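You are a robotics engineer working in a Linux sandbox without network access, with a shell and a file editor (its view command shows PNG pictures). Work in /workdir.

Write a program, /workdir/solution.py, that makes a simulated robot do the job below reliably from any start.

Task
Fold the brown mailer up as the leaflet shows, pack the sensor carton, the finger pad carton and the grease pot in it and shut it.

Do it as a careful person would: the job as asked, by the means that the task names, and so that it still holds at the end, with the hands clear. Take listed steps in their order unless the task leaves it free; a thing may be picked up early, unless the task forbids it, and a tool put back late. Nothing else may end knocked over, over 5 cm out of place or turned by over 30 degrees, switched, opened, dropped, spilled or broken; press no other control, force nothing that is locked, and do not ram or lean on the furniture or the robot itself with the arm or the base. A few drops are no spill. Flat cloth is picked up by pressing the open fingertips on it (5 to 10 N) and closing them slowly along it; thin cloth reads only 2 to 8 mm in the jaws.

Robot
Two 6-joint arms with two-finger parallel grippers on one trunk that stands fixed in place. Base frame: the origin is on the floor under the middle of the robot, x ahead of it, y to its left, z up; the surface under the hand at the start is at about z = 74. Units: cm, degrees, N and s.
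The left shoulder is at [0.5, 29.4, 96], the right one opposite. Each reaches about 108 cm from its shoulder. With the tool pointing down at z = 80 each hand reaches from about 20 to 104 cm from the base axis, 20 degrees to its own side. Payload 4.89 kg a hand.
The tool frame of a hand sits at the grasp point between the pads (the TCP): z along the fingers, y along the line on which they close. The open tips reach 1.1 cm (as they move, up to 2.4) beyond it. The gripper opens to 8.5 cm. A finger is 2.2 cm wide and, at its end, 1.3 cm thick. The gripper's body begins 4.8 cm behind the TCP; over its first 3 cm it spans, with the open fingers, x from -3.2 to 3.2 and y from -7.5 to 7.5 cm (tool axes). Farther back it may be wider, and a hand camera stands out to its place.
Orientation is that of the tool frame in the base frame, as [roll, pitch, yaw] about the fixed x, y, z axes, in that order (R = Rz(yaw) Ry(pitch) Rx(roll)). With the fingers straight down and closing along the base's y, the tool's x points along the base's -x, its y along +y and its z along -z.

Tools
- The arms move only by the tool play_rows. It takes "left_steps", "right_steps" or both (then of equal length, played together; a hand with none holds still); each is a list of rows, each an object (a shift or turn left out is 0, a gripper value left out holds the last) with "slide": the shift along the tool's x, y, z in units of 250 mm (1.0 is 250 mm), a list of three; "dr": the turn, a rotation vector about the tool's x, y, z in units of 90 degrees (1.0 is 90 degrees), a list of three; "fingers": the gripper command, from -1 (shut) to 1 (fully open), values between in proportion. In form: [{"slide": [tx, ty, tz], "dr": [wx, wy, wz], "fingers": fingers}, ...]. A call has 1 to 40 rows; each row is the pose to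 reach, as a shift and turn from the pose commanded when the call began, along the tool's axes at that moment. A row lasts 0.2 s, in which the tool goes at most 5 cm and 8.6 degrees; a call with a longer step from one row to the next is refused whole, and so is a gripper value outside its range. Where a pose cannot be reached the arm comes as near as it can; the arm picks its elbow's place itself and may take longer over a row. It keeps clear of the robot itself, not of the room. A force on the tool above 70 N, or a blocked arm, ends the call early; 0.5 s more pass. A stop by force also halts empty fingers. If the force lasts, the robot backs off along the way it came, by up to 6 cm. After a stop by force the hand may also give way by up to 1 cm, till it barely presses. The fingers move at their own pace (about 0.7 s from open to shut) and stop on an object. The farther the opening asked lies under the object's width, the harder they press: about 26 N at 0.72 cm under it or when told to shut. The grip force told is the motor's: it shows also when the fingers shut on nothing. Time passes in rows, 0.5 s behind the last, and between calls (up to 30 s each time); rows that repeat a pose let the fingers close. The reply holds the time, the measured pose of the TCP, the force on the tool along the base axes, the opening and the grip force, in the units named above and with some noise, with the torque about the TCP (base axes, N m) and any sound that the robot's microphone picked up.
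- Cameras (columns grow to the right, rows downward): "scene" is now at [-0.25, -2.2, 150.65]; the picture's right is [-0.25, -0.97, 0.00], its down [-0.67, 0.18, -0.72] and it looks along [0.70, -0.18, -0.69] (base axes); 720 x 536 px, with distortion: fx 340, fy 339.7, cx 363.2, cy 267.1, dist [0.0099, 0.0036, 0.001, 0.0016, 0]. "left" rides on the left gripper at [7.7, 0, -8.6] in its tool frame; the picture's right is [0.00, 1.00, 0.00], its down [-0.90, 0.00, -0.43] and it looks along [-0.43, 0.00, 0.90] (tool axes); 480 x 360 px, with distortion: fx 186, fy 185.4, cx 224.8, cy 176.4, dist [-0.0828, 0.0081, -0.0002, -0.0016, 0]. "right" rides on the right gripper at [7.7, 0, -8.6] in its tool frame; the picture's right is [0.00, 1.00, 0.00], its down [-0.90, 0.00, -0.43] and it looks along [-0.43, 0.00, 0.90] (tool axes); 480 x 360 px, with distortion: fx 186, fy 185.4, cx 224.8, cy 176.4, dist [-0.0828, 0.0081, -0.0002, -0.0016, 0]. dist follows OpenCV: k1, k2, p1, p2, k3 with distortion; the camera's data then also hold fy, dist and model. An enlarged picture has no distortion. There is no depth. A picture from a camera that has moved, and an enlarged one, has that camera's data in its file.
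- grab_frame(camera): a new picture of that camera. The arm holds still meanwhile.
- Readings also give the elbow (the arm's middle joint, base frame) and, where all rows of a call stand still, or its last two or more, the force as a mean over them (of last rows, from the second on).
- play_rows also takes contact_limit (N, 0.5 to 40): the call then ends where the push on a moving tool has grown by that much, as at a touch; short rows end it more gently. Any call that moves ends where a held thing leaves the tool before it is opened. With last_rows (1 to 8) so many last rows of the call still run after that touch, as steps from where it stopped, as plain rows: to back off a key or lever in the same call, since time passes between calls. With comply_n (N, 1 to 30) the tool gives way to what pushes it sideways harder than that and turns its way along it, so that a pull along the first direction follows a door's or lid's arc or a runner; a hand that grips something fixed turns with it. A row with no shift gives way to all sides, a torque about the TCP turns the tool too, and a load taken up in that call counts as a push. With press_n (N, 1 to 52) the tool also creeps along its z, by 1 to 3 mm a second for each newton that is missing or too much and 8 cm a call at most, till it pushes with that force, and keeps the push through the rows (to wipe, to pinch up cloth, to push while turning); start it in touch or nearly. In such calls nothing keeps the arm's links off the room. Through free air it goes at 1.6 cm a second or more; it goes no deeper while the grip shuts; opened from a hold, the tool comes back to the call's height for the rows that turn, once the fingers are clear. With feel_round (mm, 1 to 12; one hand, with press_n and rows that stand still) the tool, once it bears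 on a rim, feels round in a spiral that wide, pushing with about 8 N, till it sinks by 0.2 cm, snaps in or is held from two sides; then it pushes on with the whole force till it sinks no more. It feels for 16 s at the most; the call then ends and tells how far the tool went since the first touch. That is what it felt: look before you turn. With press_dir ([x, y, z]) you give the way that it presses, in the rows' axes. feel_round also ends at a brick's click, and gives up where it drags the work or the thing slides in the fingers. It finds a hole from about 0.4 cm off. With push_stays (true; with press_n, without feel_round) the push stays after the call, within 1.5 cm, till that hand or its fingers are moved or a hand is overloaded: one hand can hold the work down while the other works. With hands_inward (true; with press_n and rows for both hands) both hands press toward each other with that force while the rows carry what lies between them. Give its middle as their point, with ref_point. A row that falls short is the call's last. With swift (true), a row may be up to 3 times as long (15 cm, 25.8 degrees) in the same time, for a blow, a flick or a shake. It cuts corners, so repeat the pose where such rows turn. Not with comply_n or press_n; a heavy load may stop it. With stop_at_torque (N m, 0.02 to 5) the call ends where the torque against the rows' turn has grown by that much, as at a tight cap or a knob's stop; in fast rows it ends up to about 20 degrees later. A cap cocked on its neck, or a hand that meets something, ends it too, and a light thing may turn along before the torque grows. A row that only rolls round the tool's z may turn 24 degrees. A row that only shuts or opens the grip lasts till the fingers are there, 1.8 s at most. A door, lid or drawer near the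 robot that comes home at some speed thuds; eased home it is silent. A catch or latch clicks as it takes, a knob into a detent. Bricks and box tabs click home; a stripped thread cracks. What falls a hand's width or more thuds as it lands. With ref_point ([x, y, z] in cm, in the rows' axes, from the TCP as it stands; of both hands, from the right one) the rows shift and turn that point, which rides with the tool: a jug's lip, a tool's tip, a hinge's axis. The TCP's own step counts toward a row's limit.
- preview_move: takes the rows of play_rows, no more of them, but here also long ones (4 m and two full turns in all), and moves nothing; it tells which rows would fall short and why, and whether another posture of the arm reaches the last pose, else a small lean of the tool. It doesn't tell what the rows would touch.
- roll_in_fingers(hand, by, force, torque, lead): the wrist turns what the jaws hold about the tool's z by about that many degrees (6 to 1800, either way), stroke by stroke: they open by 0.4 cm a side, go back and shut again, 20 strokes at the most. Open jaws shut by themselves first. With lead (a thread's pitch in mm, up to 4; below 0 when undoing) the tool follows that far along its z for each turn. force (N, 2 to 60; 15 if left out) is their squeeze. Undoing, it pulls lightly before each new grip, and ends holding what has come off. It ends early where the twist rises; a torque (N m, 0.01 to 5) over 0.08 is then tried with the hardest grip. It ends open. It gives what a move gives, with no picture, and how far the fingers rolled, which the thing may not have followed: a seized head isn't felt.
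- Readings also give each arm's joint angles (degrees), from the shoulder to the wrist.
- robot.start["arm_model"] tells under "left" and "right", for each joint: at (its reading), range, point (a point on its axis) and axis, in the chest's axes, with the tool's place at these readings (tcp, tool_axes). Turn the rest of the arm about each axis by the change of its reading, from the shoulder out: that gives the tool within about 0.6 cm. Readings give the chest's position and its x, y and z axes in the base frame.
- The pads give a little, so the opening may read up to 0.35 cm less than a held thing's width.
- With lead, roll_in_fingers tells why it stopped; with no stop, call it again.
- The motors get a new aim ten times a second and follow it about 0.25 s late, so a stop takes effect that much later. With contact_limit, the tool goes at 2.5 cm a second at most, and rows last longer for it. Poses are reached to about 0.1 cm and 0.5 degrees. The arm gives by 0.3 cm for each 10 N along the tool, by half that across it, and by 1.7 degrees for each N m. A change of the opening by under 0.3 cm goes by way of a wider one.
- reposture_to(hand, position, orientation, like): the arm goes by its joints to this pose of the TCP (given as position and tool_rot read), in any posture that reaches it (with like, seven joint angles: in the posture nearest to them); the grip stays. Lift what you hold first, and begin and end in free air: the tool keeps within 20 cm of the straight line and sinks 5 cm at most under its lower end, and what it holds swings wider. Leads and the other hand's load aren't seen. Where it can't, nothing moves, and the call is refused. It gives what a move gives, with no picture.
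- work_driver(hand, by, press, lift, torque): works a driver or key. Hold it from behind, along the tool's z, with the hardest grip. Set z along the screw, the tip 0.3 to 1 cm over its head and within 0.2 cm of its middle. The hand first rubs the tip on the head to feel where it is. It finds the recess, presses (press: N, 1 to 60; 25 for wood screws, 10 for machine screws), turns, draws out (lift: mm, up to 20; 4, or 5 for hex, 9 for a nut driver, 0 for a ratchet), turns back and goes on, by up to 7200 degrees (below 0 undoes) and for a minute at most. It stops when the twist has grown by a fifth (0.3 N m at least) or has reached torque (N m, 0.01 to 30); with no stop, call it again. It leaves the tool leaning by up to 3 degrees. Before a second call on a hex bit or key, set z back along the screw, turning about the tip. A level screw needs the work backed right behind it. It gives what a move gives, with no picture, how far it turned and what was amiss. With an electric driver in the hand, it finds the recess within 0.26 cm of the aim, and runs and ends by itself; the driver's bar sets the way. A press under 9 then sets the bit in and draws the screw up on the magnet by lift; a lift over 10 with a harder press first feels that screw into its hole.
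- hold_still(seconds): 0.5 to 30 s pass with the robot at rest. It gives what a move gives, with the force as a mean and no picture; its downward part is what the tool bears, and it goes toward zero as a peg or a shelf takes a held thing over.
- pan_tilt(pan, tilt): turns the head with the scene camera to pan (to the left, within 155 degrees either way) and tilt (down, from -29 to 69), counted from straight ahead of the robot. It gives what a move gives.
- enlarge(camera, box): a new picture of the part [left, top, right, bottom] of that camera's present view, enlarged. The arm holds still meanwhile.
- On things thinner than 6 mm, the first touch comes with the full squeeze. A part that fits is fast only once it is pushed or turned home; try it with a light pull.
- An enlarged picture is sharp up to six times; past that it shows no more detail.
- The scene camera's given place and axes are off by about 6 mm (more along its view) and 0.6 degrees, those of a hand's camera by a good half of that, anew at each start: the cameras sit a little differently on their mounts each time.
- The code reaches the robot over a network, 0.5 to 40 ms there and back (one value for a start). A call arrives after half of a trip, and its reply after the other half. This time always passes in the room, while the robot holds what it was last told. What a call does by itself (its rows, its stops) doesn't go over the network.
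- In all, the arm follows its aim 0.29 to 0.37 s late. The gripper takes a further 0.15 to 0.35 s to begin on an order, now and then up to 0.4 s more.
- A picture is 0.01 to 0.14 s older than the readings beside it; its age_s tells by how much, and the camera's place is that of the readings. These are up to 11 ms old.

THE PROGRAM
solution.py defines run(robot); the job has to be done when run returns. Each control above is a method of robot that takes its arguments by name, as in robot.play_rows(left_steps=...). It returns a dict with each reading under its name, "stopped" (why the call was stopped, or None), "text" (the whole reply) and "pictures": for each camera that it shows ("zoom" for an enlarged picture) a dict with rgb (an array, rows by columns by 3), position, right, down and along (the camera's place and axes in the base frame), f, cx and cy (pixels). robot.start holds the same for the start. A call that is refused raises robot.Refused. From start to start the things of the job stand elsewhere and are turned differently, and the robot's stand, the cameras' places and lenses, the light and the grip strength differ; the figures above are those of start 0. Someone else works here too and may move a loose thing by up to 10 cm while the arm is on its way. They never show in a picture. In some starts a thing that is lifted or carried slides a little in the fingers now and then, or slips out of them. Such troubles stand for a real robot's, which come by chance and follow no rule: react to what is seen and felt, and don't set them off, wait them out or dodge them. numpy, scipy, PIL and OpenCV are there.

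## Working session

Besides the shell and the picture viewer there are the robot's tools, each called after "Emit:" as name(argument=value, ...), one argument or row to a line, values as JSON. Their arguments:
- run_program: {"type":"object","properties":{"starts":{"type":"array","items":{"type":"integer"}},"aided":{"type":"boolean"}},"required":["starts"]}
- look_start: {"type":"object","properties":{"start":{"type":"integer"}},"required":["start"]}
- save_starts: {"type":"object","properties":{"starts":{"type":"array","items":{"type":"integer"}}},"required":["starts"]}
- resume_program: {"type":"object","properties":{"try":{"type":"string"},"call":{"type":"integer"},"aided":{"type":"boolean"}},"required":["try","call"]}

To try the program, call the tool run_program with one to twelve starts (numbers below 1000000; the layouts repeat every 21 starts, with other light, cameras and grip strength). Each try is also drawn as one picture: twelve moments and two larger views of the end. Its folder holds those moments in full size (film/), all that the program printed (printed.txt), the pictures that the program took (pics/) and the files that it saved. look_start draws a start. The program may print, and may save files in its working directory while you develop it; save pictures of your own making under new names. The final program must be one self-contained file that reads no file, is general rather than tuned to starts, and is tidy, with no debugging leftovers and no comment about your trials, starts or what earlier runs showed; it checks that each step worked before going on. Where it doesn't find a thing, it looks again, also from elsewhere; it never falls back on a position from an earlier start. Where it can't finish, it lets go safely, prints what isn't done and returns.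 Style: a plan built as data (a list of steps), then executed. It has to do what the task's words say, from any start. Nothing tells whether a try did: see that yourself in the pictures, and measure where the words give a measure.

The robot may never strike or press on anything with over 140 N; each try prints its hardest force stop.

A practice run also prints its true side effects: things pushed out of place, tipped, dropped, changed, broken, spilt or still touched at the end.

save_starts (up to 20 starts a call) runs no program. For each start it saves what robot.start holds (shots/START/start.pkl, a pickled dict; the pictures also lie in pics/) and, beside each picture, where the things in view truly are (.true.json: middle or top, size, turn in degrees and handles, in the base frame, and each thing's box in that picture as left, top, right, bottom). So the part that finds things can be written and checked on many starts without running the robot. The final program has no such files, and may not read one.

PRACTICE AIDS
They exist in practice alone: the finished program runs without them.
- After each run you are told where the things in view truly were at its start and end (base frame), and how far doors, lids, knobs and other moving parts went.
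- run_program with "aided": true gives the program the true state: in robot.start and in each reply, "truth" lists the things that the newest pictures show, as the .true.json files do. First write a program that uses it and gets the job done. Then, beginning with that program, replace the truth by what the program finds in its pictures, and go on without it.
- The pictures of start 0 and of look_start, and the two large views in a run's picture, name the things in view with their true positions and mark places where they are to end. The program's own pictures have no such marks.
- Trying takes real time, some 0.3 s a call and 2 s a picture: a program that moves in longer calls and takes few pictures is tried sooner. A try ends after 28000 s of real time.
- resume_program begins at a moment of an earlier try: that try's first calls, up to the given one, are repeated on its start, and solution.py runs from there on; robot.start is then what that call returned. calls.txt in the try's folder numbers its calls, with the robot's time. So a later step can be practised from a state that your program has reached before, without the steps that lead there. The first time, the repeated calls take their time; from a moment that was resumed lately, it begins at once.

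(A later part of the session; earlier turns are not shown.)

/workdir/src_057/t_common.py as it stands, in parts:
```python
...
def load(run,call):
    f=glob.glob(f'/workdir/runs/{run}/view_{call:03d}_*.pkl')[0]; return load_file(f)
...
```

```bash
cd /workdir; grep -E 'TROUBLE|JUMP|SLIP|UNSAFE|out of reach' runs/058_*/log.txt | cut -c1-220; for r in runs/058_*; do echo "$r: $(grep -E 'drag|touched|lies' $r/log.txt | sed -E 's/^#[0-9]+ [0-9]+s //; s/[lr]F\[[^]]*\]//g; s/ +/ /g' | tr '\n' '|' | cut -c1-620)"; done
```

```text
runs/058_start263/log.txt:TROUBLE the back wall is not seen where it should stand ['expect:1292']
runs/058_start264/log.txt:TROUBLE stopped in row 6 (right hand): the force on the tool passed its limit at 70 N (the readings are from after the stop); the commanded pose is now the measured one ['lock_side_wall:1740', '
runs/058_start265/log.txt:#284 JUMP sensor carton [84.3, 7.8, 75.1] [79.4, 3.9, 75.1] [71. -3. 83.] [ 47. -50. 104.]
runs/058_start265/log.txt:SLIP sensor carton
runs/058_start268/log.txt:#297 JUMP sensor carton [84.9, 6.5, 75.1] [84.6, 11.6, 75.1] [85.  6. 80.] [ 47. -50. 104.]
runs/058_start270/log.txt:#9 JUMP finger pad carton [103.2, 8.5, 75.0] [96.0, 6.2, 75.0] [100.  10.  79.] [ 47. -50. 105.]
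runs/058_start270/log.txt:#71 JUMP mailer leaflet [107.2, -35.9, 87.3] [108.4, -36.8, 87.3] [62. -2. 90.] [ 90. -30.  78.]
runs/058_start270/log.txt:TROUBLE stopped in row 20 (left hand): the force on the tool passed its limit at 70 N (the readings are from after the stop); the commanded pose is now the measured one ['raise_front_wall:1637',
runs/058_start260: drag [2. 0.3] to [6.1 0.4]|touched 2.37|dragged s(6.1 0.4 1.3 -1)|drag [6.1 0.4] to [6.1 0.4] |drag [-2.3 0.6] to [-6.3 0.4]|touched 2.19|dragged f(-6.0 0.3 1.2 0)|drag [-6.5 0.4] to [-6.3 0.4] |lies [6.1 0.5]|lies [-6.6 0.2]|lies [-0.4 0.1]|drag [6.1 0.5] to [5.1 0.5]|touched 2.38|dragged s(5.5 0.5 1.3 0)|drag [5.1 0.5] to [5.1 0.5] |drag [-6.5 0.2] to [-5.3 0.2] |touched 2.45|dragged f(-5.2 0.4 1.2 -0)|drag [-5.4 0.4] to [-5.3 0.2] |
runs/058_start261: drag [2.4 1. ] to [6.1 0.4]|touched 2.39|dragged s(6.1 0.4 1.3 -0)|drag [6. 0.5] to [6.1 0.4] |drag [-2.3 0.5] to [-6.3 0.4]|touched 2.19 f(-2.2 0.5 1.2 1)|dragged f(-6.0 0.4 1.2 -0)|drag [-6.4 0.4] to [-6.3 0.4] |lies [6. 0.5]|lies [-6.4 0.5]|lies [-0.2 0.5]|drag [6.1 0.5] to [5.1 0.5]|touched 2.38|dragged s(5.5 0.4 1.3 -0)|drag [5.3 0.5] to [5.1 0.5] |drag [-6.4 0.3] to [-5.3 0.5] |touched 2.18|dragged f(-5.1 0.6 1.2 -0)|drag [-5.2 0.6] to [-5.3 0.5] |
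runs/058_start262: drag [2.1 0.6] to [6.1 0.4]|touched 2.38|dragged s(6.3 0.2 1.3 0)|drag [6.2 0.5] to [6.1 0.4] |drag [-2.5 0.8] to [-6.3 0.4]|touched 2.21 f(-2.4 0.8 1.2 1)|dragged f(-6.0 0.3 1.2 1)|drag [-6.3 0.4] to [-6.3 0.4] |lies [6.2 0.5]|lies [-6.4 0.4]|lies [-0.1 0.4]|drag [6.2 0.6] to [5.1 0.5]|touched 2.51|dragged s(5.5 0.3 1.3 0)|drag [5.1 0.3] to [5.1 0.5] |drag [-6.2 0.4] to [-5.3 0.4] |touched 2.20|dragged f(-5.2 0.5 1.2 1)|drag [-5.3 0.4] to [-5.3 0.4] |
runs/058_start263: drag [2.2 0.5] to [6.1 0.4]|touched 2.36|dragged s(6.1 0.3 1.3 -1)|drag [6.1 0.4] to [6.1 0.4] |drag [-2.4 0.7] to [-6.3 0.4]|touched 2.16|dragged f(-6.1 0.3 1.2 0)|drag [-6.3 0.4] to [-6.3 0.4] |lies [6.2 0.4]|lies [-6.4 0.5]|lies [-0.3 0.6]|drag [6.1 0.4] to [5.1 0.4]|touched 2.37|dragged s(5.3 0.4 1.3 -0)|drag [5.2 0.5] to [5.1 0.4] |drag [-6.4 0.4] to [-5.2 0.5] |touched 2.29|dragged f(-5.2 0.4 1.2 0)|drag [-5.3 0.4] to [-5.2 0.5] |
runs/058_start264: drag [2.2 0.4] to [6.1 0.4]|touched 2.39 |dragged s(6.1 0.4 1.3 -0)|drag [6. 0.4] to [6.1 0.4] |drag [-2.3 0.4] to [-6.3 0.4]|touched 2.17|dragged f(-6.0 0.5 1.2 -1)|drag [-6.3 0.4] to [-6.3 0.4] |lies [6.2 0.4]|lies [-6.3 0.4]|lies [-0.4 0.4]|drag [6. 0.4] to [5.1 0.4]|touched 2.40|dragged s(5.4 0.5 1.3 -0)|drag [5.1 0.5] to [5.1 0.4] |drag [-6.3 0.3] to [-5.3 0.4] |touched 2.20|dragged f(-5.1 0.7 1.2 0)|drag [-5.3 0.4] to [-5.3 0.4] |
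runs/058_start265: drag [2.4 1. ] to [6.1 0.4]|touched 2.39|dragged s(6.1 0.1 1.3 0)|drag [6.1 0.5] to [6.1 0.4] |drag [-2.5 0.3] to [-6.3 0.4]|touched 2.22 f(-2.3 0.5 1.2 -0)|dragged f(-5.9 0.5 1.2 -0)|drag [-6.4 0.3] to [-6.3 0.4] |lies [6.1 0.5]|lies [-6.2 0.7]|lies [-0.3 0.9]|drag [6.1 0.5] to [5.1 0.5]|touched 2.37|dragged s(5.2 0.2 1.3 0)|drag [5.1 0.5] to [5.1 0.5] |drag [-6.2 0.6] to [-5.3 0.7] |touched 2.17|dragged f(-5.3 0.8 1.2 0)|drag [-5.3 0.9] to [-5.3 0.7] |
runs/058_start266: drag [2.1 0.5] to [6.1 0.4]|touched 2.38|dragged s(6.2 0.2 1.3 -0)|drag [6.1 0.4] to [6.1 0.4] |drag [-2.4 0.5] to [-6.3 0.4]|touched 2.17|dragged f(-6.1 0.4 1.2 -1)|drag [-6.5 0.3] to [-6.3 0.4] |lies [6.3 0.4]|lies [-6.4 0.3]|lies [-0.2 0.5]|drag [6.1 0.4] to [5.1 0.4]|touched 2.40|dragged s(5.3 0.3 1.3 -0)|drag [5.2 0.4] to [5.1 0.4] |drag [-6.5 0.2] to [-5.3 0.3] |touched 2.42 |dragged f(-5.2 0.5 1.2 -1)|drag [-5.4 0.5] to [-5.3 0.3] |
runs/058_start267: drag [2.1 0.7] to [6.1 0.4]|touched 2.38|dragged s(6.0 0.2 1.3 1)|drag [6.1 0.4] to [6.1 0.4] |drag [-2.2 0.4] to [-6.3 0.4]|touched 2.19 |dragged f(-6.1 0.4 1.2 -0)|drag [-6.5 0.4] to [-6.3 0.4] |lies [6.1 0.4]|lies [-6.4 0.3]|lies [-0.1 0.5]|drag [6.2 0.4] to [5. 0.4] |touched 2.39|dragged s(5.0 0.4 1.3 1)|drag [4.9 0.4] to [5. 0.4] |drag [-6.5 0.3] to [-5.2 0.3] |touched 2.55|dragged f(-5.3 0.4 1.2 -1)|drag [-5.3 0.2] to [-5.2 0.3] |
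runs/058_start268: drag [2.4 0.9] to [6.1 0.4]|touched 2.40|dragged s(6.2 0.4 1.3 0)|drag [6.1 0.5] to [6.1 0.4] |drag [-2.3 0.6] to [-6.3 0.4]|touched 2.19|dragged f(-6.1 0.3 1.2 -0)|drag [-6.4 0.4] to [-6.3 0.4] |lies [6.2 0.5]|lies [-6.6 0.4]|lies [-0.2 0.7]|drag [6.2 0.5] to [5.1 0.5]|touched 2.46|dragged s(5.5 0.4 1.3 0)|drag [5.4 0.5] to [5.1 0.5] |drag [-6.4 0.4] to [-5.3 0.4] |touched 2.19 |dragged f(-5.2 0.3 1.2 0)|drag [-5.3 0.4] to [-5.3 0.4] |
runs/058_start269: drag [2.2 0.3] to [6.1 0.4]|touched 2.38 |dragged s(6.1 0.3 1.3 -1)|drag [6. 0.5] to [6.1 0.4] |drag [-2.4 0.5] to [-6.3 0.4]|touched 2.18 |dragged f(-6.1 0.4 1.2 0)|drag [-6.5 0.5] to [-6.3 0.4] |lies [6.2 0.6]|lies [-6.5 0.5]|lies [-0.3 0.5]|drag [6. 0.5] to [5.1 0.6]|touched 2.38|dragged s(5.4 0.5 1.3 -1)|drag [5. 0.6] to [5.1 0.6] |drag [-6.5 0.4] to [-5.2 0.5] |touched 2.42|dragged f(-5.1 0.5 1.2 -0)|drag [-5.4 0.5] to [-5.2 0.5] |
runs/058_start270: drag [2.3 0.6] to [6.1 0.4]|touched 2.39 |dragged s(6.2 0.3 1.3 0)|drag [6.2 0.4] to [6.1 0.4] |drag [-2.3 0.4] to [-6.3 0.4]|touched 2.19|dragged f(-6.0 0.4 1.2 0)|drag [-6.4 0.4] to [-6.3 0.4] |lies [6.2 0.5]|lies [-6.5 0.5]|lies [-0.3 0.7]|drag [6.2 0.5] to [5.1 0.5]|touched 2.45|dragged s(5.5 0.3 1.3 1)|drag [5.3 0.5] to [5.1 0.5] |drag [-6.3 0.4] to [-5.2 0.5] |touched 2.19|dragged f(-5.1 0.6 1.2 -1)|drag [-5.3 0.5] to [-5.2 0.5] |
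runs/058_start271: drag [2.4 0.4] to [6.1 0.4]|touched 2.38|dragged s(6.1 0.3 1.3 0)|drag [6.1 0.5] to [6.1 0.4] |drag [-2.4 0.2] to [-6.3 0.4]|touched 2.20 f(-2.4 0.0 1.2 -0)|dragged f(-6.1 0.3 1.2 -0)|drag [-6.2 0.4] to [-6.3 0.4] |lies [6.1 0.4]|lies [-6.4 0.3]|lies [-0.2 0.5]|drag [6.1 0.4] to [5.1 0.4]|touched 2.39|dragged s(5.3 0.3 1.3 0)|drag [5.1 0.5] to [5.1 0.4] |drag [-6.3 0.4] to [-5.3 0.3] |touched 2.19 |dragged f(-5.2 0.2 1.2 -0)|drag [-5.4 0.4] to [-5.3 0.3] |
```

```bash
cd /workdir; ./sec 058_start264 9 10 170; echo; ./sec 057_start259 9 12 170 | cut -c1-2500; echo; ./sec 058_start270 1 6 170; echo; ./sec 057_start242 5 6 170; echo;  ./sec 058_start263 4 5 170
```

```text
161 held 0.95 0.30 rF[-1 3 22]|163 V LIW=-14 LOW=90 LWT=79|168 astride LIW=70 LWT=95|#169 stop: row 6 (left hand): the held thing left the tool; the commanded p|#170 stop: row 6 (right hand): the force on the tool passed its limit at 70|TROUBLE stopped in row 6 (right hand): the force on the tool passed its limit at 70 N (the readings are from after the stop); the commanded pose is now the measured one [|170 failed rF[1 -1 3] lF[-0 1 4] LIW=98 LWT=82|176 found 0.55 rF[-0 -0 -0] lF[1 0 0] LIW=91 LWT=88 TF=21 e[-0.00 0.10 -0.4]|177 found 0.72 89 e[-0.01 0.10 -0.5]|182 held 0.94 0.31 rF[3 -1 21]| !! heard: click|184 V|189 astride lF[-3 -0 2] LIW=87 LWT=93|190 shut o0.65|192 open lF[-1 1 -0]|195 found 0.72 89 rF[0 0 0] e[-0.01 0.10 -0.3]| ex left outer wall 85 4.3/2.2|

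182 held 0.97 0.50 rF[-1 1 21]|184 V LBE=89 LIW=-20 LOW=87 LWT=87|189 astride LIW=59 LOW=90 LWT=100|190 shut o0.61 lF[2 -3 -8] LFE=89 LIW=105 LWT=76|191 down o0.61 lF[-4 -2 5]| !! heard: click|193 open lF[0 1 0] LIW=90 LWT=89|196 found 0.75 89 rF[-0 0 1] e[-0.18 0.13 -0.3]| ex left outer wall 100 4.1/3.0|201 held 0.89 0.22 lF[-1 -2 42]| feel -0.01/1 0.02/2 0.08/0 0.03/1| bite 9.1|209 42 -0.17 9.3 rF[7 -1 6] RIW=33 RWT=11|213 50 rF[1 0 0] RIW=30 ROW=7|215 pinched rF[-14 0 0] ro0.22 RIW=42 ROW=10|217 up rF[0 -1 -10] RIW=17 ROW=86 RWT=1|218 pinched rF[-6 -1 -6] ro0.22 RIW=45 ROW=48 RWT=13| push 0.00/-2 0.00/3 0.00/9 0.02/14 0.05/19 0.39/14 0.56/17|226 compressed 4.2 rF[10 -3 12] RIW=-36 ROW=44 RWT=99|228 off rF[-0 -0 -1] lF[-1 1 42] RIW=-7 RWT=55 e[-0.25 0.25 0.7]|231 held 0.96 0.13 lF[-1 -1 23]|233 V ROW=88 RWT=67|238 astride rF[-5 -0 0] RIW=64 RWT=99|#239 stop: row 2 (left hand): the force on the tool passed its limit at 70 |TROUBLE stopped in row 2 (left hand): the force on the tool passed its limit at 70 N (the readings are from after the stop); the commanded pose is now the measured one ['|239 failed rF[1 -0 4] lF[0 1 1] RIW=74 RWT=92 e[-0.04 0.30 0.0]|244 found 0.66 rF[1 0 0] RFE=88 RIW=37 ROW=51 RWT=58 TF=21 e[-0.29 -0.01 0.4]|245 found 0.79 55 e[-0.29 -0.01 0.3]|250 held 0.97 0.15 lF[-0 -2 21]|252 V ROW=80|257 astride rF[-3 1 0] lF[0 1 21] RIW=71 ROW=89 RWT=94|258 shut o0.66 rF[-6 -1 -9] lF[3 0 22] RIW=106 RWT=74 e[-0.07 -0.08 -0.4]|259 down o0.66 rF[-3 -4 8]|261 open rF[1 -0 -0] RIW=99 RWT=80| !! heard: click|263 top rF[-0 -3 14] RIW=91 RWT=89|267 found 0.86 92 rF[-0 -1 -1] lF[-1 -0 0] e[-0.31 -0.04 0.6]| ex right outer wall 100 3.8/1.2|

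#8 sight f left 0.94 (103.2 8.1 61.5) e[-0.01 -0.36 -1]|#9 JUMP finger pad carton [103.2, 8.5, 75.0] [96.0, 6.2, 75.0] [100. 10. 79.] [ 47. -50. 105.]|11 gripped 0.02|#14 sight f left 0.96 (96.0 5.9 61.1) e[-0.04 -0.25 1]|#16 sight f left 0.93 (96.0 5.8 59.7) e[0.02 -0.43 -0]|19 gripped 3.57|21 set down 3.57 0.00|#24 sight f left 0.96 (85.8 14.3 60.4) e[-0.08 -0.31 0]|#27 sight g right 0.96 (68.5 -31.4 -4.6) e[-0.31 -0.00 0]|30 gripped 3.97|32 set down 3.97 0.00|#35 sight g right 0.95 (72.6 -49.0 -2.4) e[-0.35 0.05 0]|37 found 0.98 e[-0.34 0.26 -0.5]|37 found again 0.98 e[-0.34 0.27 -0.5]|#43 stop: row 7 (right hand): the held thing left the tool; the commanded |44 slid e[-2.31 5.37 -16.2]|47 found 1.00 e[-0.51 -0.12 0.0]|47 found again 1.00 e[-0.56 0.01 -0.3]|49 found 1.00 e[0.44 -0.30 -0.1]|49 found again 1.00 e[0.44 -0.30 -0.1]|#54 stop: row 5 (right hand): the held thing left the tool; the commanded |55 slid e[0.40 0.44 0.3]|57 found 0.99 e[0.48 -0.30 -0.2]|57 found again 0.99 e[0.48 -0.30 -0.2]|70 calibrated 1.00 [-0.16 0.37 0.47 0.28 -0.13 -0.11 -0.05 0.18 0.14 -0.42 -0.14 0.15| 0.2 -0.11 0.18 -0.01 0.21 -0.36] e[-0.05 -0.11 -0.1]|#71 JUMP mailer leaflet [107.2, -35.9, 87.3] [108.4, -36.8, 87.3] [62. -2. 90.] [ 90. -30. 78.]|75 held 1.00 0.30 lF[0 -5 41]| feel 0.11/-0 -0.00/0 0.10/-0 0.07/1| bite 9.5|82 42 -0.32 -0.6 TF=14| bite 9.9|86 42 -0.32 3.9 rF[-0 4 1] L=5 TF=38|89 50 TF=43|94 pinched rF[-1 -2 0] ro0.22 L=0 TF=90 e[-0.01 -0.23 -1.1]|95 upright rF[-5 1 0] BW=84 L=8 TF=-2|96 opened rF[0 1 1] TF=10|98 pinched ro0.18 BW=88 L=3 TF=-0|100 over rF[0 -1 7] BW=162 LBE=-74 L=-73|107 found 0.95 94 -37 rF[-0 -0 0] lF[0 0 -0] RBE=-41 e[-0.06 -0.11 0.1]| ex back wall 95 7.4/2.2| ex lid -50 5.3/3.7|113 held 0.81 0.04 lF[4 0 44] BW=91 LBE=-41 L=-35| feel -0.03/4 0.02/1 -0.00/6|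 bite 13.1|119 42 0.21 0.3 FW=3 e[-0.10 0.08 0.9]| bite 8.4|123 42 0.21 9.4 rF[4 -9 4] FW=36|126 50 rF[1 -5 0] FW=44|#127 stop: row 20 (left hand): the force on the tool passed its limit at 70|TROUBLE stopped in row 20 (left hand): the force on the tool passed its limit at 70 N (the readings are from after the stop); the commanded pose is now the measured one [|127 failed rF[-1 -1 3] lF[2 -4 9] FW=142 LFE=-12 RFE=-12 e[-0.06 0.55 2.2]|131 found 0.72 rF[-1 1 -0] lF[1 -0 0] FW=74 RFE=-5 TF=21 e[-0.08 -0.17 -0.2]|132 found 0.91 49 e[-0.09 -0.10 -0.2]|139 held 0.52 0.10 lF[2 1 41] LFE=-5| feel -0.00/0 0.01/-0 0.08/0 0.10/-1 -0.00/1 -0.00/-1 0.01/-0 -0.02/1|150 50|152 over rF[0 -3 3] FW=159 LFE=-66 RFE=-66|156 found 0.86 88 rF[0 -0 -1] lF[1 -0 0] LFE=-36 RFE=-36 e[-0.08 -0.06 -0.0]| ex front wall 95 5.5/4.4|

100 held 0.97 0.18 rF[-1 3 43] BW=91 L=-37 RBE=-42|#102 stop: row 5 (left hand): the force on the tool passed its limit at 70 |TROUBLE stopped in row 5 (left hand): the force on the tool passed its limit at 70 N (the readings are from after the stop); the commanded pose is now the measured one ['|102 failed rF[-1 -1 5]|106 found 1.00 rF[-0 -0 1] TF=21 e[-0.01 -0.02 0.2]|107 found 1.00 0 e[-0.02 -0.02 0.2]|114 held 0.97 0.21 rF[-0 -0 41]| feel 0.04/1 -0.00/0 -0.01/3| bite 10.9|120 42 -0.01 7.1 lF[-1 -7 3] FW=41|123 50 lF[-0 -2 -2] FW=49|125 over lF[2 -2 4] FW=158 LFE=-59 RFE=-59|129 found 1.00 93 rF[-0 -1 -0] lF[-1 -0 0] LFE=-32 RFE=-32 e[-0.02 0.05 0.2]| ex front wall 95 5.3/4.0|

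56 held 1.00 0.15 rF[2 -2 41]| feel -0.02/1 -0.01/1 0.01/-0 0.14/0| bite 12.0|63 42 -0.22 8.6 lF[-3 8 4] TF=42|66 50 lF[-0 4 2] L=4 e[0.02 -0.05 0.9]|71 pinched lF[-1 -3 2] lo0.19 L=-0 TF=89|72 upright lF[9 0 -0] BW=84 L=8 TF=-2|73 opened lF[-1 1 5] BW=81 TF=14|75 pinched lF[2 0 1] lo0.23 BW=37 L=77 TF=-24|77 over BW=41 L=109 TF=-61|85 found 0.56 84 -36 rF[-0 1 -0] lF[0 -1 -1] e[0.05 0.05 -0.0]| ex back wall 30 1.5/4.4|TROUBLE the back wall is not seen where it should stand ['expect:1292']|85 failed|90 found 0.58 BW=31 L=64 TF=-8 e[0.02 0.08 0.3]| lid 954/0.69 950/0.66 958/0.70 1011/0.90 896/0.57|91 found 0.90 26 69 e[0.04 0.09 0.3]|97 held 0.76 0.12 rF[1 -3 40]|100 pinched lF[-1 1 0] lo0.22|101 upright L=61 TF=-2|102 opened|104 pinched lF[0 -2 -1] lo0.22 TF=1|105 unbuckled lF[-0 2 -1] BW=84 L=6 TF=-2|107 over lF[-1 0 4] BW=159 L=-69 RBE=-64|114 found 0.88 97 -43 rF[-1 0 -0] lF[0 1 -0] RBE=-35 e[0.07 -0.00 0.1]| ex back wall 95 5.8/0.8| ex lid -40 4.0/3.2|
```

```bash
cd /workdir; cat src/e_plans.py src/a_geom.py
```

```text
# ---------------------------------------------------------------------------------------------------------- planning

def shortfall(values, wanted):
    return np.maximum(wanted - np.asarray(values), 0)


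def depth_in(cells):
    """How deep each cell lies inside the marked ones; below 0 outside."""
    return distance_to(~cells) - distance_to(cells)


class Table:
    """The free part of the table top, what stands on it, and where the items were last seen."""

    def __init__(self, top, items):
        self.items = items
        self.bare = top
        for frame in items.values():
            top = top | (np.linalg.norm(GRID - frame[:2], axis=2) < 6.5) & (self.hull(self.bare) > 0)
        top = ndimage.binary_closing(top, np.ones((5, 5)))
        self.room = depth_in(top)
        self.inside = self.hull(top)
        self.clearance = depth_in(top | (self.inside < 3))

    @staticmethod
    def hull(cells):
        return depth_in(painted(cells.shape, [cv2.convexHull(cv2.findNonZero(cells.astype(np.uint8)))[:, 0]]) > 0)

    def headroom(self, balls, height):
        """The least gap between balls and what stands on the table, taken to rise steeply from its foot."""
        above = np.maximum(balls[:, 2] - balls[:, 3] - height - 5, 0)
        return (on_grid(self.clearance, balls) - balls[:, 3] + above * .5).min()


def near_side(frame):
    return 1 if frame.y < 15 else -1


def choose_work_frame(table, frame):
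    """The place where the blank lies on free table, facing the robot, and both hands reach all round it."""
    near = near_side(frame)
    stretches = [(side, pose) for side in NAMES for pose in (
        ear_sweep(side, 1)[0], ear_sweep(side, 1)[1], ear_sweep(side, -1)[0], astride_wall(side, 11, 45, 4.5, 9),
        beyond_tab(side).raised(9), behind_wing(side, 0), on_lid(side))]
    stretches += [(near, pushing(np.array([near, 26, 12.]), (0, 1, 0), attitude(FRONT))),
                  (near, over_ridge(near, 3, 94, 50, -6.5, 26, 7))]
    crouches = [behind_ear(near, -1, angle) for angle in (0, 30, 60, 90)] + [
        behind_ear(near, 1, 10), astride_wall(near, 3.4, 45, 4.5, 9),
        pushing(np.array([2.6 * near, -11.2, 0]), (0, -1, 0), attitude(FRONT))]
    footing = np.array([(u, v, 0) for u, v in ((-14, -5), (14, -5), (-21, -1), (21, -1), (2.6 * near, -11))])
    elbow_room = np.array([(u, 28.5, 0) for u in (-3, 0, 3)] + [(u, v, 0) for u in (-24, 24) for v in (-4, 2)])
    nearest = np.array([(2.6 * near, -11, 0), (20 * near, -2.5, 0)])
    choices = []
    for x, y, slant in itertools.product(np.arange(46, 72, 1.), np.arange(10, 35, 1.), (10, 15, 20, 25)):
        trial = Frame(x, -near * y, frame.z, -90 - near * slant)
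        cramped = shortfall(np.linalg.norm((trial.point(nearest) - arm_base(near))[:, :2], axis=1).min(), 40.)
        cost = (.7 * shortfall(on_grid(table.room, trial.point(BLANK)).min(), 2.)
                + 3 * shortfall(on_grid(table.room, trial.point(footing)).min(), 2.)
                + 2 * shortfall(on_grid(table.clearance, trial.point(np.vstack([BLANK, elbow_room]))).min(), 3.)
                + .6 * cramped + .15 * abs(slant - 15) + .3 * shortfall(26, y) + .02 * math.dist(trial[:2], frame[:2]))
        choices.append((cost, trial))
    best = (np.inf, None)
    for cost, trial in sorted(choices):
        if cost > best[0]:
            break
        spare = min(posture(side, trial.place(pose)).spare for side, pose in stretches)
        room = min(posture(near, trial.place(pose)).room for pose in crouches)
        cost += shortfall(spare, 5.) + 5 * shortfall(spare, 2.) + shortfall(room, 2.) + 20 * shortfall(room, .5)
        best = min(best, (cost, trial))
    return best[1]


def slide_path(start, pivot, spin, goal):
    """The blank's frames as its middle is slid to a pivot, it is turned there, and it is slid on to a goal."""
    middle = np.array([0, 4.5, 0])
    first, last = start.point(middle)[:2], goal.point(middle)[:2]
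    stages = np.array([[*first, 0], [*pivot, 0], [*pivot, spin], [*last, spin]])
    rows = np.vstack([np.linspace(a, b, 2 + int(np.linalg.norm((b - a) / (3, 3, 10))))[1:]
                      for a, b in zip(stages, stages[1:])])
    middles = [Frame(x, y, start.z, start.yaw + turned) for x, y, turned in rows]
    return [Frame(*each.point(-middle), each.yaw) for each in middles]


def choose_slide(table, start, goal):
    """The best way to slide the blank to a goal: its frames, the hand, and that hand's pose on the blank."""
    spin = wrap(goal.yaw - start.yaw)
    spins = [spin] if abs(spin) < 130 else [spin, spin - math.copysign(360, spin)]
    centre = (start.point([0, 4.5, 0]) + goal.point([0, 4.5, 0]))[:2] / 2
    choices = []
    for dx, dy, spin in itertools.product(np.arange(-16, 17, 2.), np.arange(-16, 17, 2.), spins):
        path = slide_path(start, centre + (dx, dy), spin, goal)
        points = np.array([frame.point(BLANK[::3]) for frame in path])
        brushes = [np.linalg.norm(points - frame.origin, axis=2).min() for frame in table.items.values()]
        cost = (shortfall(on_grid(table.clearance, points), 2.).max(1).sum()
                + .4 * shortfall(on_grid(table.room, points), .5).max(1).sum() + .1 * len(path)
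                + .5 * np.minimum(shortfall(brushes, 6.), 3).sum())
        for end in NAMES:
            fingertips = [frame.point([[end * 11.7, -4.7, 0], [end * 11.7, 4.7, 0]]) for frame in path]
            choices.append((cost + 10 * shortfall(on_grid(table.room, fingertips).min(), 3.), end, path))
    for _, end, path in sorted(choices):
        grips = []
        for side, camera in itertools.product(NAMES, (1, -1)):
            pose = flap_holder(end, camera, 0., 11.7)._replace(opening=8.2)
            poses = [start.place(pose.raised(14))] + [frame.place(pose) for frame in path]
            if reachable(side, poses, 1.5):
                grips.append((min(posture(side, each).spare for each in poses[::3]), side, pose))
        if grips:
            return path, *max(grips, key=lambda grip: grip[0])[1:]
    raise Trouble('no hand can slide the blank to where it can be folded')


def choose_grasp(item, frame, table, obstacles, upright=False):
    """The hand and pose that take an item with the least lean, clear of the table and of obstacles (balls).

    An upright grasp is square to the item's width, as packing needs it.
    """
    if item.round:
        grips = [(0, turned, item.width, 0) for turned in range(0, 360, 20)]
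    elif upright:
        grips = [(0, turned, item.width, 0) for turned in (0, 180)]
    else:
        grips = [(abs(askew) + 12 * (width > item.width) + 20 * short, turned + askew, width, short)
                 for turned, width in zip(range(0, 360, 90), [item.width, item.length] * 2)
                 for askew in (0, -10, 10, -20, 20) for short in (0, (item.width + item.length - width) / 2 - .8)]
    choices = []
    for (cost, turned, width, short), side, lean in itertools.product(grips, NAMES, range(0, 1 if upright else 61, 10)):
        camera, inward = frame.axes @ turn(UP, turned)[:, 1], arm_base(side) - frame.origin
        toward = camera * math.copysign(1, camera @ inward)
        point = frame.origin + toward * short + UP * ((.8 if item.round else .35) + 1.1 * sin(lean))
        pose = tip_at(point, attitude(camera, lean, toward), width)._replace(opening=min(width + 2.6, 8.5))
        choices.append((cost + lean * .7 + np.linalg.norm(inward) * .1 + 3 * (1 - camera @ unit(inward)), side, pose))
    best = (np.inf, None)
    for cost, side, wide in sorted(choices, key=lambda choice: choice[0]):
        if cost < best[0] and reachable(side, [wide.backed(10), wide, wide.shifted(UP * 4)], 1. if upright else .4):
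            for pose in (wide, wide._replace(opening=wide.opening - 1.4)):
                balls = hand_balls(pose)
                body = balls[balls[:, 3] > 1.5]
                total = cost + 20 * shortfall(table.headroom(balls, frame.z), .5) + 8 * (pose is not wide)
                if (total < best[0] and (body[:, 2] - body[:, 3]).min() > frame.z + .3
                        and all(gap(arm_balls(side, pose.backed(back)), obstacles) > 0 for back in (0, 3, 6, 10))):
                    best = (total, (side, pose))
    return best[1]


def choose_parking(item, table, side, taken):
    """A free spot near an item that a hand reaches upright, away from the taken cells and the other items."""
    room = np.minimum(np.minimum(table.room, table.inside - 1), distance_to(taken))
    for other, frame in table.items.items():
        if other != item:
            room = np.minimum(room, np.linalg.norm(GRID - frame[:2], axis=2) - 4)
    reach = np.linalg.norm(GRID - arm_base(side)[:2], axis=2)
    cost = (10 * shortfall(room, 6.5) + 10 * shortfall(87, reach) + 10 * shortfall(reach, 34)
            + 3 * shortfall(np.linalg.norm(GRID - home(-side).p[:2], axis=2), 35)
            + .3 * np.linalg.norm(GRID - table.items[item][:2], axis=2))
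    return GRID[np.unravel_index(cost.argmin(), cost.shape)]

"""Folds the brown mailer, packs the two cartons and the grease pot in it and shuts it.

Lengths are in cm, angles in degrees and forces in N. The mailer's frame has its origin on the table under the middle
of the mailer's floor, u along the long walls and v toward the lid. A side is 1 (right) or -1 (left); it names a hand
and, once the mailer faces the robot, the end of the mailer that this hand works on.
"""
import itertools
import math
import re
from collections import namedtuple

import cv2
import numpy as np
from scipy import ndimage
from scipy.spatial import KDTree
from scipy.spatial.transform import Rotation


class Trouble(Exception):
    """A move or a step did not do what it should."""


# ---------------------------------------------------------------------------------------------------------- geometry

UP = np.array([0., 0., 1.])
FRONT = (0, -1)
RIGHT, LEFT = 1, -1
NAMES = {RIGHT: 'right', LEFT: 'left'}
TABLE_HEIGHT = 74.


def sin(deg):
    return np.sin(np.radians(deg))


def cos(deg):
    return np.cos(np.radians(deg))


def heading(vector):
    return math.degrees(math.atan2(vector[1], vector[0]))


def wrap(deg, period=360):
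    return (deg + period / 2) % period - period / 2


def unit(vector):
    return np.asarray(vector, float) / np.linalg.norm(vector)


def turn(axis, deg):
    """The rotation matrix about an axis."""
    return cv2.Rodrigues(unit(axis) * math.radians(deg))[0]


def rotation_between(a, b):
    """The rotation vector, along the axes a, that turns them into the axes b."""
    return Rotation.from_matrix(a.T @ b).as_rotvec(degrees=True)


class Frame(namedtuple('Frame', 'x y z yaw')):
    """An upright frame, given in the robot's base frame."""

    @property
    def origin(self):
        return np.array(self[:3])

    @property
    def axes(self):
        return turn(UP, self.yaw)

    def point(self, local):
        return self.origin + np.asarray(local) @ self.axes.T

    def local(self, point):
        return (np.asarray(point) - self.origin) @ self.axes

    def place(self, pose):
        return Pose(self.point(pose.p), self.axes @ pose.R, pose.opening)


def tip_length(opening):
    """How far the finger ends reach beyond the grasp point."""
    return math.sqrt(5.715 ** 2 - (opening / 2 - .6) ** 2) - 3.283


class Pose(namedtuple('Pose', 'p R opening')):
    """A hand's grasp point, its tool axes and the opening of its fingers."""

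    @property
    def tip(self):
        return self.p + self.R[:, 2] * tip_length(self.opening)

    def shifted(self, shift):
        return self._replace(p=self.p + shift)

    def raised(self, height):
        return self.shifted(UP * max(0., height - self.tip[2]))

    def backed(self, distance):
        return self.shifted(-self.R[:, 2] * distance)

    def toward(self, other, part):
        rotation = Rotation.from_rotvec(rotation_between(self.R, other.R) * part, degrees=True).as_matrix()
        return Pose(self.p + (other.p - self.p) * part, self.R @ rotation, other.opening)


def attitude(camera, lean=0., toward=None):
    """Tool axes with the fingers down and the camera on a given side; the wrist then leans toward a direction."""
    x = unit([*camera[:2], 0])
    upright = np.column_stack([x, np.cross(x, UP), -UP])
    return turn(np.cross(UP, x if toward is None else [*toward[:2], 0]), lean) @ upright


def tip_at(point, R, opening=0., offset=(0, 0)):
    """The pose whose finger ends, or a spot beside their middle, are at a point."""
    return Pose(np.asarray(point, float) - R @ [*offset, tip_length(opening)], R, opening)


# ------------------------------------------------------------------------------------------------- the things' shapes

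CARD = .15
Panel = namedtuple('Panel', 'parent crease axis outline')


def cut_blank():
    """The mailer's panels, each with a point and the axis of its crease and its outline on the flat blank."""
    def whole(half):
        return half + [(-u, v) for u, v in half[::-1]]

    ear = [(8.85, 5.3), (13.15, 5.3), (13.55, 5.75), (13.55, 8.5), (11.05, 10.), (8.85, 10.15)]
    wing = [(8.27, 10.6), (9.5, 11.), (10.5, 11.85), (11.9, 13.6), (12.7, 15.), (12.7, 18.45), (8.27, 20.)]
    panels = {
        'floor': Panel(None, None, None, whole([(9.08, -5.1), (9.08, 5.1)])),
        'front wall': Panel('floor', (0, -5.1), (-1, 0),
                            whole([(8.85, -5.1), (8.85, -10.3), (1.1, -10.3), (.6, -9.4)])),
        'back wall': Panel('floor', (0, 5.1), (1, 0), whole([(8.85, 5.1), (8.85, 10.28)])),
        'lid': Panel('back wall', (0, 10.28), (1, 0), whole([(8.27, 10.28), (8.27, 20.25)])),
        'tuck flap': Panel('lid', (0, 20.25), (1, 0),
                           whole([(7.9, 20.25), (7.9, 22.9), (7.6, 24.), (6.8, 24.8), (5.7, 25.1)])),
    }
    for side, end in NAMES.items():
        for name, parent, outline in (
                ('front ear', 'front wall', [(u, -v) for u, v in ear]),
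                ('back ear', 'back wall', ear),
                ('lid wing', 'lid', wing),
                ('outer wall', 'floor', [(9.08, -5.22), (14.28, -5.22), (14.28, 5.22), (9.08, 5.22)]),
                ('wall top', f'{end} outer wall', [(14.28, -4.95), (14.76, -4.95), (14.76, 4.95), (14.28, 4.95)]),
                ('inner wall', f'{end} wall top', [(14.76, -4.95), (19.85, -4.63), (19.85, 4.63), (14.76, 4.95)])):
            mirrored = [(side * u, v) for u, v in outline]
            panels[f'{end} {name}'] = Panel(parent, mirrored[0], (0, -side), mirrored)
    return panels


def dotted(corners, spacing=.5):
    """Points all round a polygon."""
    corners = np.asarray(corners, float)
    return np.vstack([np.linspace(a, b, 1 + int(np.linalg.norm(b - a) / spacing), endpoint=False)
                      for a, b in zip(corners, np.roll(corners, -1, 0))])


PANELS = cut_blank()
OUTLINES = {name: dotted([(u, v, CARD / 2) for u, v in panel.outline]) for name, panel in PANELS.items()}
BLANK = np.vstack(list(OUTLINES.values()))[::4]


def mailer_faces(folds):
    """The outlines of the mailer's panels in its own frame, for the angles of its creases."""
    placed = {'floor': (np.eye(3), np.zeros(3))}
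    for name, panel in PANELS.items():
        if panel.parent:
            R, shift = placed[panel.parent]
            crease, fold = np.array([*panel.crease, CARD / 2]), turn([*panel.axis, 0], folds.get(name, 0.))
            placed[name] = (R @ fold, R @ (crease - fold @ crease) + shift)
    return [OUTLINES[name] @ R.T + shift for name, (R, shift) in placed.items()]


class Item(namedtuple('Item', 'name colour width length height round')):
    """A thing to pack; its frame lies under its middle, with the first axis across its width."""

    def faces(self):
        if self.round:
            plan = [(cos(a), sin(a)) for a in range(0, 360, 20)]
        else:
            plan = [(1, 1), (-1, 1), (-1, -1), (1, -1)]
        foot = np.array([(x * self.width / 2, y * self.length / 2, 0.) for x, y in plan])
        top = foot + UP * self.height
        walls = zip(foot, np.roll(foot, 1, 0), np.roll(top, 1, 0), top)
        return [dotted(face, .3) for face in (top, *walls)]


SENSOR = Item('sensor carton', 'blue', 4., 6., 2.2, False)
FINGER_PADS = Item('finger pad carton', 'yellow', 3.6, 5.4, 2., False)
POT = Item('grease pot', 'red', 4., 4., 2.4, True)
ITEMS = (SENSOR, FINGER_PADS, POT)


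# ------------------------------------------------------------------------------------------------- the robot's shape

Posture = namedtuple('Posture', 'spare room roll links')


def arm_base(side):
    return np.array([6., -42. * side, 96.])


def home(side):
    """A pose out of the way, from which the hand's camera looks over the table."""
    return tip_at([48, -50 * side, TABLE_HEIGHT + 28], attitude((-1, 0), 15))


def posture(side, pose):
    """An arm at a pose: how much farther it could stretch and fold, its wrist's roll, and its links."""
    base, along = arm_base(side), pose.R[:, 2]
    wrist = pose.p - 24.2 * along
    out = wrist - base
    pan = heading(out) - side * math.degrees(math.asin(min(1., 13.4 / math.hypot(*out[:2]))))
    ahead, left = np.array([cos(pan), sin(pan), 0.]), np.array([-sin(pan), cos(pan), 0.])
    outward, last = -side * left, unit(np.cross(along, left))
    bend = wrist - 10 * last
    forearm = bend + 12.7 * outward
    x, z = (forearm - base) @ ahead, forearm[2] - base[2]
    span = math.hypot(x, z)
    lift = math.atan2(z, x) + math.acos(np.clip((42.5 ** 2 + span ** 2 - 39.2 ** 2) / (85 * span), -1, 1))
    elbow = base + 42.5 * (ahead * math.cos(lift) + UP * math.sin(lift)) - .7 * outward
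    roll = math.degrees(math.atan2(np.cross(last, pose.R[:, 0]) @ along, -last @ pose.R[:, 0]))
    links = [(base - 13.8 * outward, elbow - 13.1 * outward, 5.8), (elbow - 13.1 * outward, elbow, 5.8),
             (elbow, forearm, 4.4), (forearm + 2 * outward, bend, 4.4), (bend - 2.5 * last, wrist, 4.4),
             (wrist - 2.5 * along, pose.p - 11 * along, 4.3)]
    return Posture(81.7 - span, min(span - 16.5, math.hypot(*out[:2]) - 18), roll, links)


def hand_balls(pose):
    """Balls (x, y, z, radius) that fill a gripper and its camera."""
    tip, half = tip_length(pose.opening), pose.opening / 2
    balls = [(0, 0, -8.5, 3.9), (0, 0, -5.5, 2.2), (7.7, 0, -9.3, 2.4), (5, 0, -11, 1.6), (-4.2, 0, -7.8, 2),
             (-4.2, 0, -10, 2)]
    for s in (1, -1):
        balls += [(7.7, s, -9.3, 2.2), (0, s * (half + .5), tip - 1, 1.2), (0, s * (half + .6), tip - 2.8, 1.3),
                  (0, s * (half + 1.6), tip - 5, 1.7), (0, s * 5.9, -3, 1.7), (0, s * 5.9, -5.3, 1.7),
                  (0, s * 5.6, -7.3, 1.7), (0, s * (half / 2 + 1), -4, 2)]
    balls = np.array(balls, float)
    return np.column_stack([pose.p + balls[:, :3] @ pose.R.T, balls[:, 3]])


def arm_balls(side, pose):
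    """Balls that fill a whole arm."""
    chains = [np.linspace([*a, radius], [*b, radius], 2 + int(np.linalg.norm(b - a) / 3.5))
              for a, b, radius in posture(side, pose).links]
    return np.vstack([*chains, hand_balls(pose)])


def gap(balls, others):
    distances = np.linalg.norm(balls[:, None, :3] - others[None, :, :3], axis=2)
    return (distances - balls[:, None, 3] - others[None, :, 3]).min()


def reachable(side, poses, spare=1.):
    """Whether an arm can pass through the poses without its wrist meeting a stop."""
    postures = [posture(side, pose) for pose in poses]
    rolls = np.array([each.roll for each in postures])
    return (min(min(each.spare, each.room) for each in postures) >= spare
            and abs(rolls).max() <= 175 - 3 * min(spare, 2) and (abs(np.diff(rolls)) < 120).all())
```

```bash
cd /workdir; ls runs/058_start270 | head -70 | tr '\n' ' '; cat src/t_common.py; python3 - <<'EOF'
import pickle,glob
f=sorted(glob.glob('/workdir/runs/058_start270/view_*'))
for x in f[:22]:
    d=pickle.load(open(x,'rb')); t=d['truth'].get('mailer leaflet'); print(x[-22:], t and {k:v for k,v in t.items() if k!='box'})
EOF
grep -h 'JUMP' runs/0[45]*/log.txt | grep -vE 'carton|grease' | cut -c1-150 | tail -30
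```

```text
calls.txt film film.png log.txt pics printed.txt solution.py state_1.pkl state_10.pkl state_11.pkl state_12.pkl state_13.pkl state_14.pkl state_15.pkl state_16.pkl state_17.pkl state_18.pkl state_19.pkl state_2.pkl state_3.pkl state_4.pkl state_5.pkl state_6.pkl state_7.pkl state_8.pkl state_9.pkl view_000_left.pkl view_000_right.pkl view_000_scene.pkl view_002_right.pkl view_003_left.pkl view_005_scene.pkl view_006_scene.pkl view_008_left.pkl view_014_left.pkl view_016_left.pkl view_024_left.pkl view_027_right.pkl view_035_right.pkl view_037_right.pkl view_046_right.pkl view_047_scene.pkl view_049_right.pkl view_057_right.pkl view_061_right.pkl view_064_right.pkl view_067_right.pkl view_069_left.pkl view_070_scene.pkl view_075_left.pkl view_107_scene.pkl view_113_left.pkl view_131_scene.pkl view_132_scene.pkl view_139_left.pkl view_156_scene.pkl view_161_left.pkl view_173_scene.pkl view_178_right.pkl view_190_scene.pkl view_195_right.pkl view_228_right.pkl view_243_scene.pkl view_248_left.pkl view_278_left.pkl view_295_scene.pkl view_298_left.pkl view_306_left.pkl view_308_scene.pkl view_310_right.pkl import pickle,glob,json,os,sys,time
from PIL import Image
def truth(s):
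    T={}
    for f in glob.glob(f'/workdir/shots/{s}/pics/*.true.json'):
        for t in json.load(open(f))['things']: T[t['name']]=t
    return T
def read_pose(r,s):
    n=NAMES[s]; return Pose(np.array(r[n+'_position']),Rotation.from_euler('xyz',r[n+'_tool_rot'],degrees=True).as_matrix(),r[n+'_opening'])
def start_views(s):
    r=pickle.load(open(f'/workdir/shots/{s}/start.pkl','rb'))
    balls=np.vstack([arm_balls(k,read_pose(r,k)) for k in NAMES])
    return [View(c,r['pictures'][c],np.zeros(6),balls) for c in ('scene','left','right')]
STARTS=sorted(map(int,os.listdir('/workdir/shots')))
def save(ims,cols,name='/workdir/v.png'):
    h=max(i.shape[0] for i in ims); w=max(i.shape[1] for i in ims); o=np.zeros((h*((len(ims)+cols-1)//cols),w*cols,3),np.uint8)
    for k,i in enumerate(ims): o[k//cols*h:k//cols*h+i.shape[0],k%cols*w:k%cols*w+i.shape[1]]=i
    Image.fromarray(o).save(name)
def overlay(v,faces,col=(0,255,0),im=None):
    if im is None: im=(v.lens['rgb']*(.6+.4*v.clear[...,None])).astype(np.uint8)
    i,n=v.silhouette(faces)
    for p in v.project(np.vstack(faces)[i]): cv2.circle(im,tuple(np.round(p).astype(int).tolist()),1,col,-1)
    return im
def load(run,call):
    f=glob.glob(f'/workdir/runs/{run}/view_{call:03d}_*.pkl')[0]; return load_file(f)
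def load_file(f):
    d=pickle.load(open(f,'rb')); p=dict(d['picture'],rgb=cv2.imdecode(d['png'],1))
    v=View(d['camera'],p,d['mount'],d['balls']); v.d=d; return v
def state(run,k):
    st=pickle.load(open(f'/workdir/runs/{run}/state_{k}.pkl','rb'))
    return st,Table(np.unpackbits(st['top'])[:GRID[..., 0].size].reshape(GRID.shape[:2]) > 0, {ITEMS[i]: Frame(*f) for i, f in st['items0']})
t270/view_000_left.pkl None
270/view_000_right.pkl None
270/view_000_scene.pkl None
270/view_002_right.pkl None
t270/view_003_left.pkl None
270/view_005_scene.pkl None
270/view_006_scene.pkl None
t270/view_008_left.pkl None
t270/view_014_left.pkl None
t270/view_016_left.pkl None
t270/view_024_left.pkl None
270/view_027_right.pkl None
270/view_035_right.pkl {'name': 'mailer leaflet', 'centre': [107.2, -35.9, 87.3], 'size': [42.0, 19.3, 26.5], 'yaw': -144.0, 'tilt': 0, 'foot_top_z': [74.0, 100.5]}
270/view_037_right.pkl {'name': 'mailer leaflet', 'centre': [107.2, -35.9, 87.3], 'size': [42.0, 19.3, 26.5], 'yaw': -144.0, 'tilt': 0, 'foot_top_z': [74.0, 100.5]}
270/view_046_right.pkl {'name': 'mailer leaflet', 'centre': [107.2, -35.9, 87.3], 'size': [42.0, 19.3, 26.5], 'yaw': -144.0, 'tilt': 0, 'foot_top_z': [74.0, 100.5]}
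270/view_047_scene.pkl {'name': 'mailer leaflet', 'centre': [107.2, -35.9, 87.3], 'size': [42.0, 19.3, 26.5], 'yaw': -144.0, 'tilt': 0, 'foot_top_z': [74.0, 100.5]}
270/view_049_right.pkl {'name': 'mailer leaflet', 'centre': [107.2, -35.9, 87.3], 'size': [42.0, 19.3, 26.5], 'yaw': -144.0, 'tilt': 0, 'foot_top_z': [74.0, 100.5]}
270/view_057_right.pkl {'name': 'mailer leaflet', 'centre': [107.2, -35.9, 87.3], 'size': [42.0, 19.3, 26.5], 'yaw': -144.0, 'tilt': 0, 'foot_top_z': [74.0, 100.5]}
270/view_061_right.pkl {'name': 'mailer leaflet', 'centre': [107.2, -35.9, 87.3], 'size': [42.0, 19.3, 26.5], 'yaw': -144.0, 'tilt': 0, 'foot_top_z': [74.0, 100.5]}
270/view_064_right.pkl {'name': 'mailer leaflet', 'centre': [107.2, -35.9, 87.3], 'size': [42.0, 19.3, 26.5], 'yaw': -144.0, 'tilt': 0, 'foot_top_z': [74.0, 100.5]}
270/view_067_right.pkl {'name': 'mailer leaflet', 'centre': [107.2, -35.9, 87.3], 'size': [42.0, 19.3, 26.5], 'yaw': -144.0, 'tilt': 0, 'foot_top_z': [74.0, 100.5]}
t270/view_069_left.pkl {'name': 'mailer leaflet', 'centre': [107.2, -35.9, 87.3], 'size': [42.0, 19.3, 26.5], 'yaw': -144.0, 'tilt': 0, 'foot_top_z': [74.0, 100.5]}
#315 JUMP brown mailer [60.4, -26.0, 74.1] [56.8, -25.4, 74.1] [ 47.  50. 104.] [ 87. -14.  80.]
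#316 JUMP brown mailer [56.8, -25.4, 74.1] [54.8, -24.1, 74.1] [ 47.  50. 104.] [ 87. -14.  77.]
#371 JUMP brown mailer [55.0, -19.2, 74.1] [51.0, -34.4, 75.0] [57. -0. 90.] [ 49. -37.  91.]
#265 JUMP brown mailer [61.7, -17.9, 95.6] [60.3, -18.2, 74.1] [ 60. -12.  99.] [ 60. -26.  99.]
#256 JUMP brown mailer [52.7, -25.3, 95.4] [53.9, -29.5, 78.5] [ 51. -19.  99.] [ 52. -34.  99.]
#24 JUMP brown mailer [59.1, -38.5, 74.1] [60.7, -26.5, 74.1] [ 47.  50. 104.] [ 62. -10.  73.]
#99 JUMP mailer leaflet [86.2, 53.1, 87.3] [88.2, 53.1, 87.3] [73. 37. 78.] [44.  9. 90.]
#71 JUMP mailer leaflet [107.2, -35.9, 87.3] [108.4, -36.8, 87.3] [62. -2. 90.] [ 90. -30.  78.]
```

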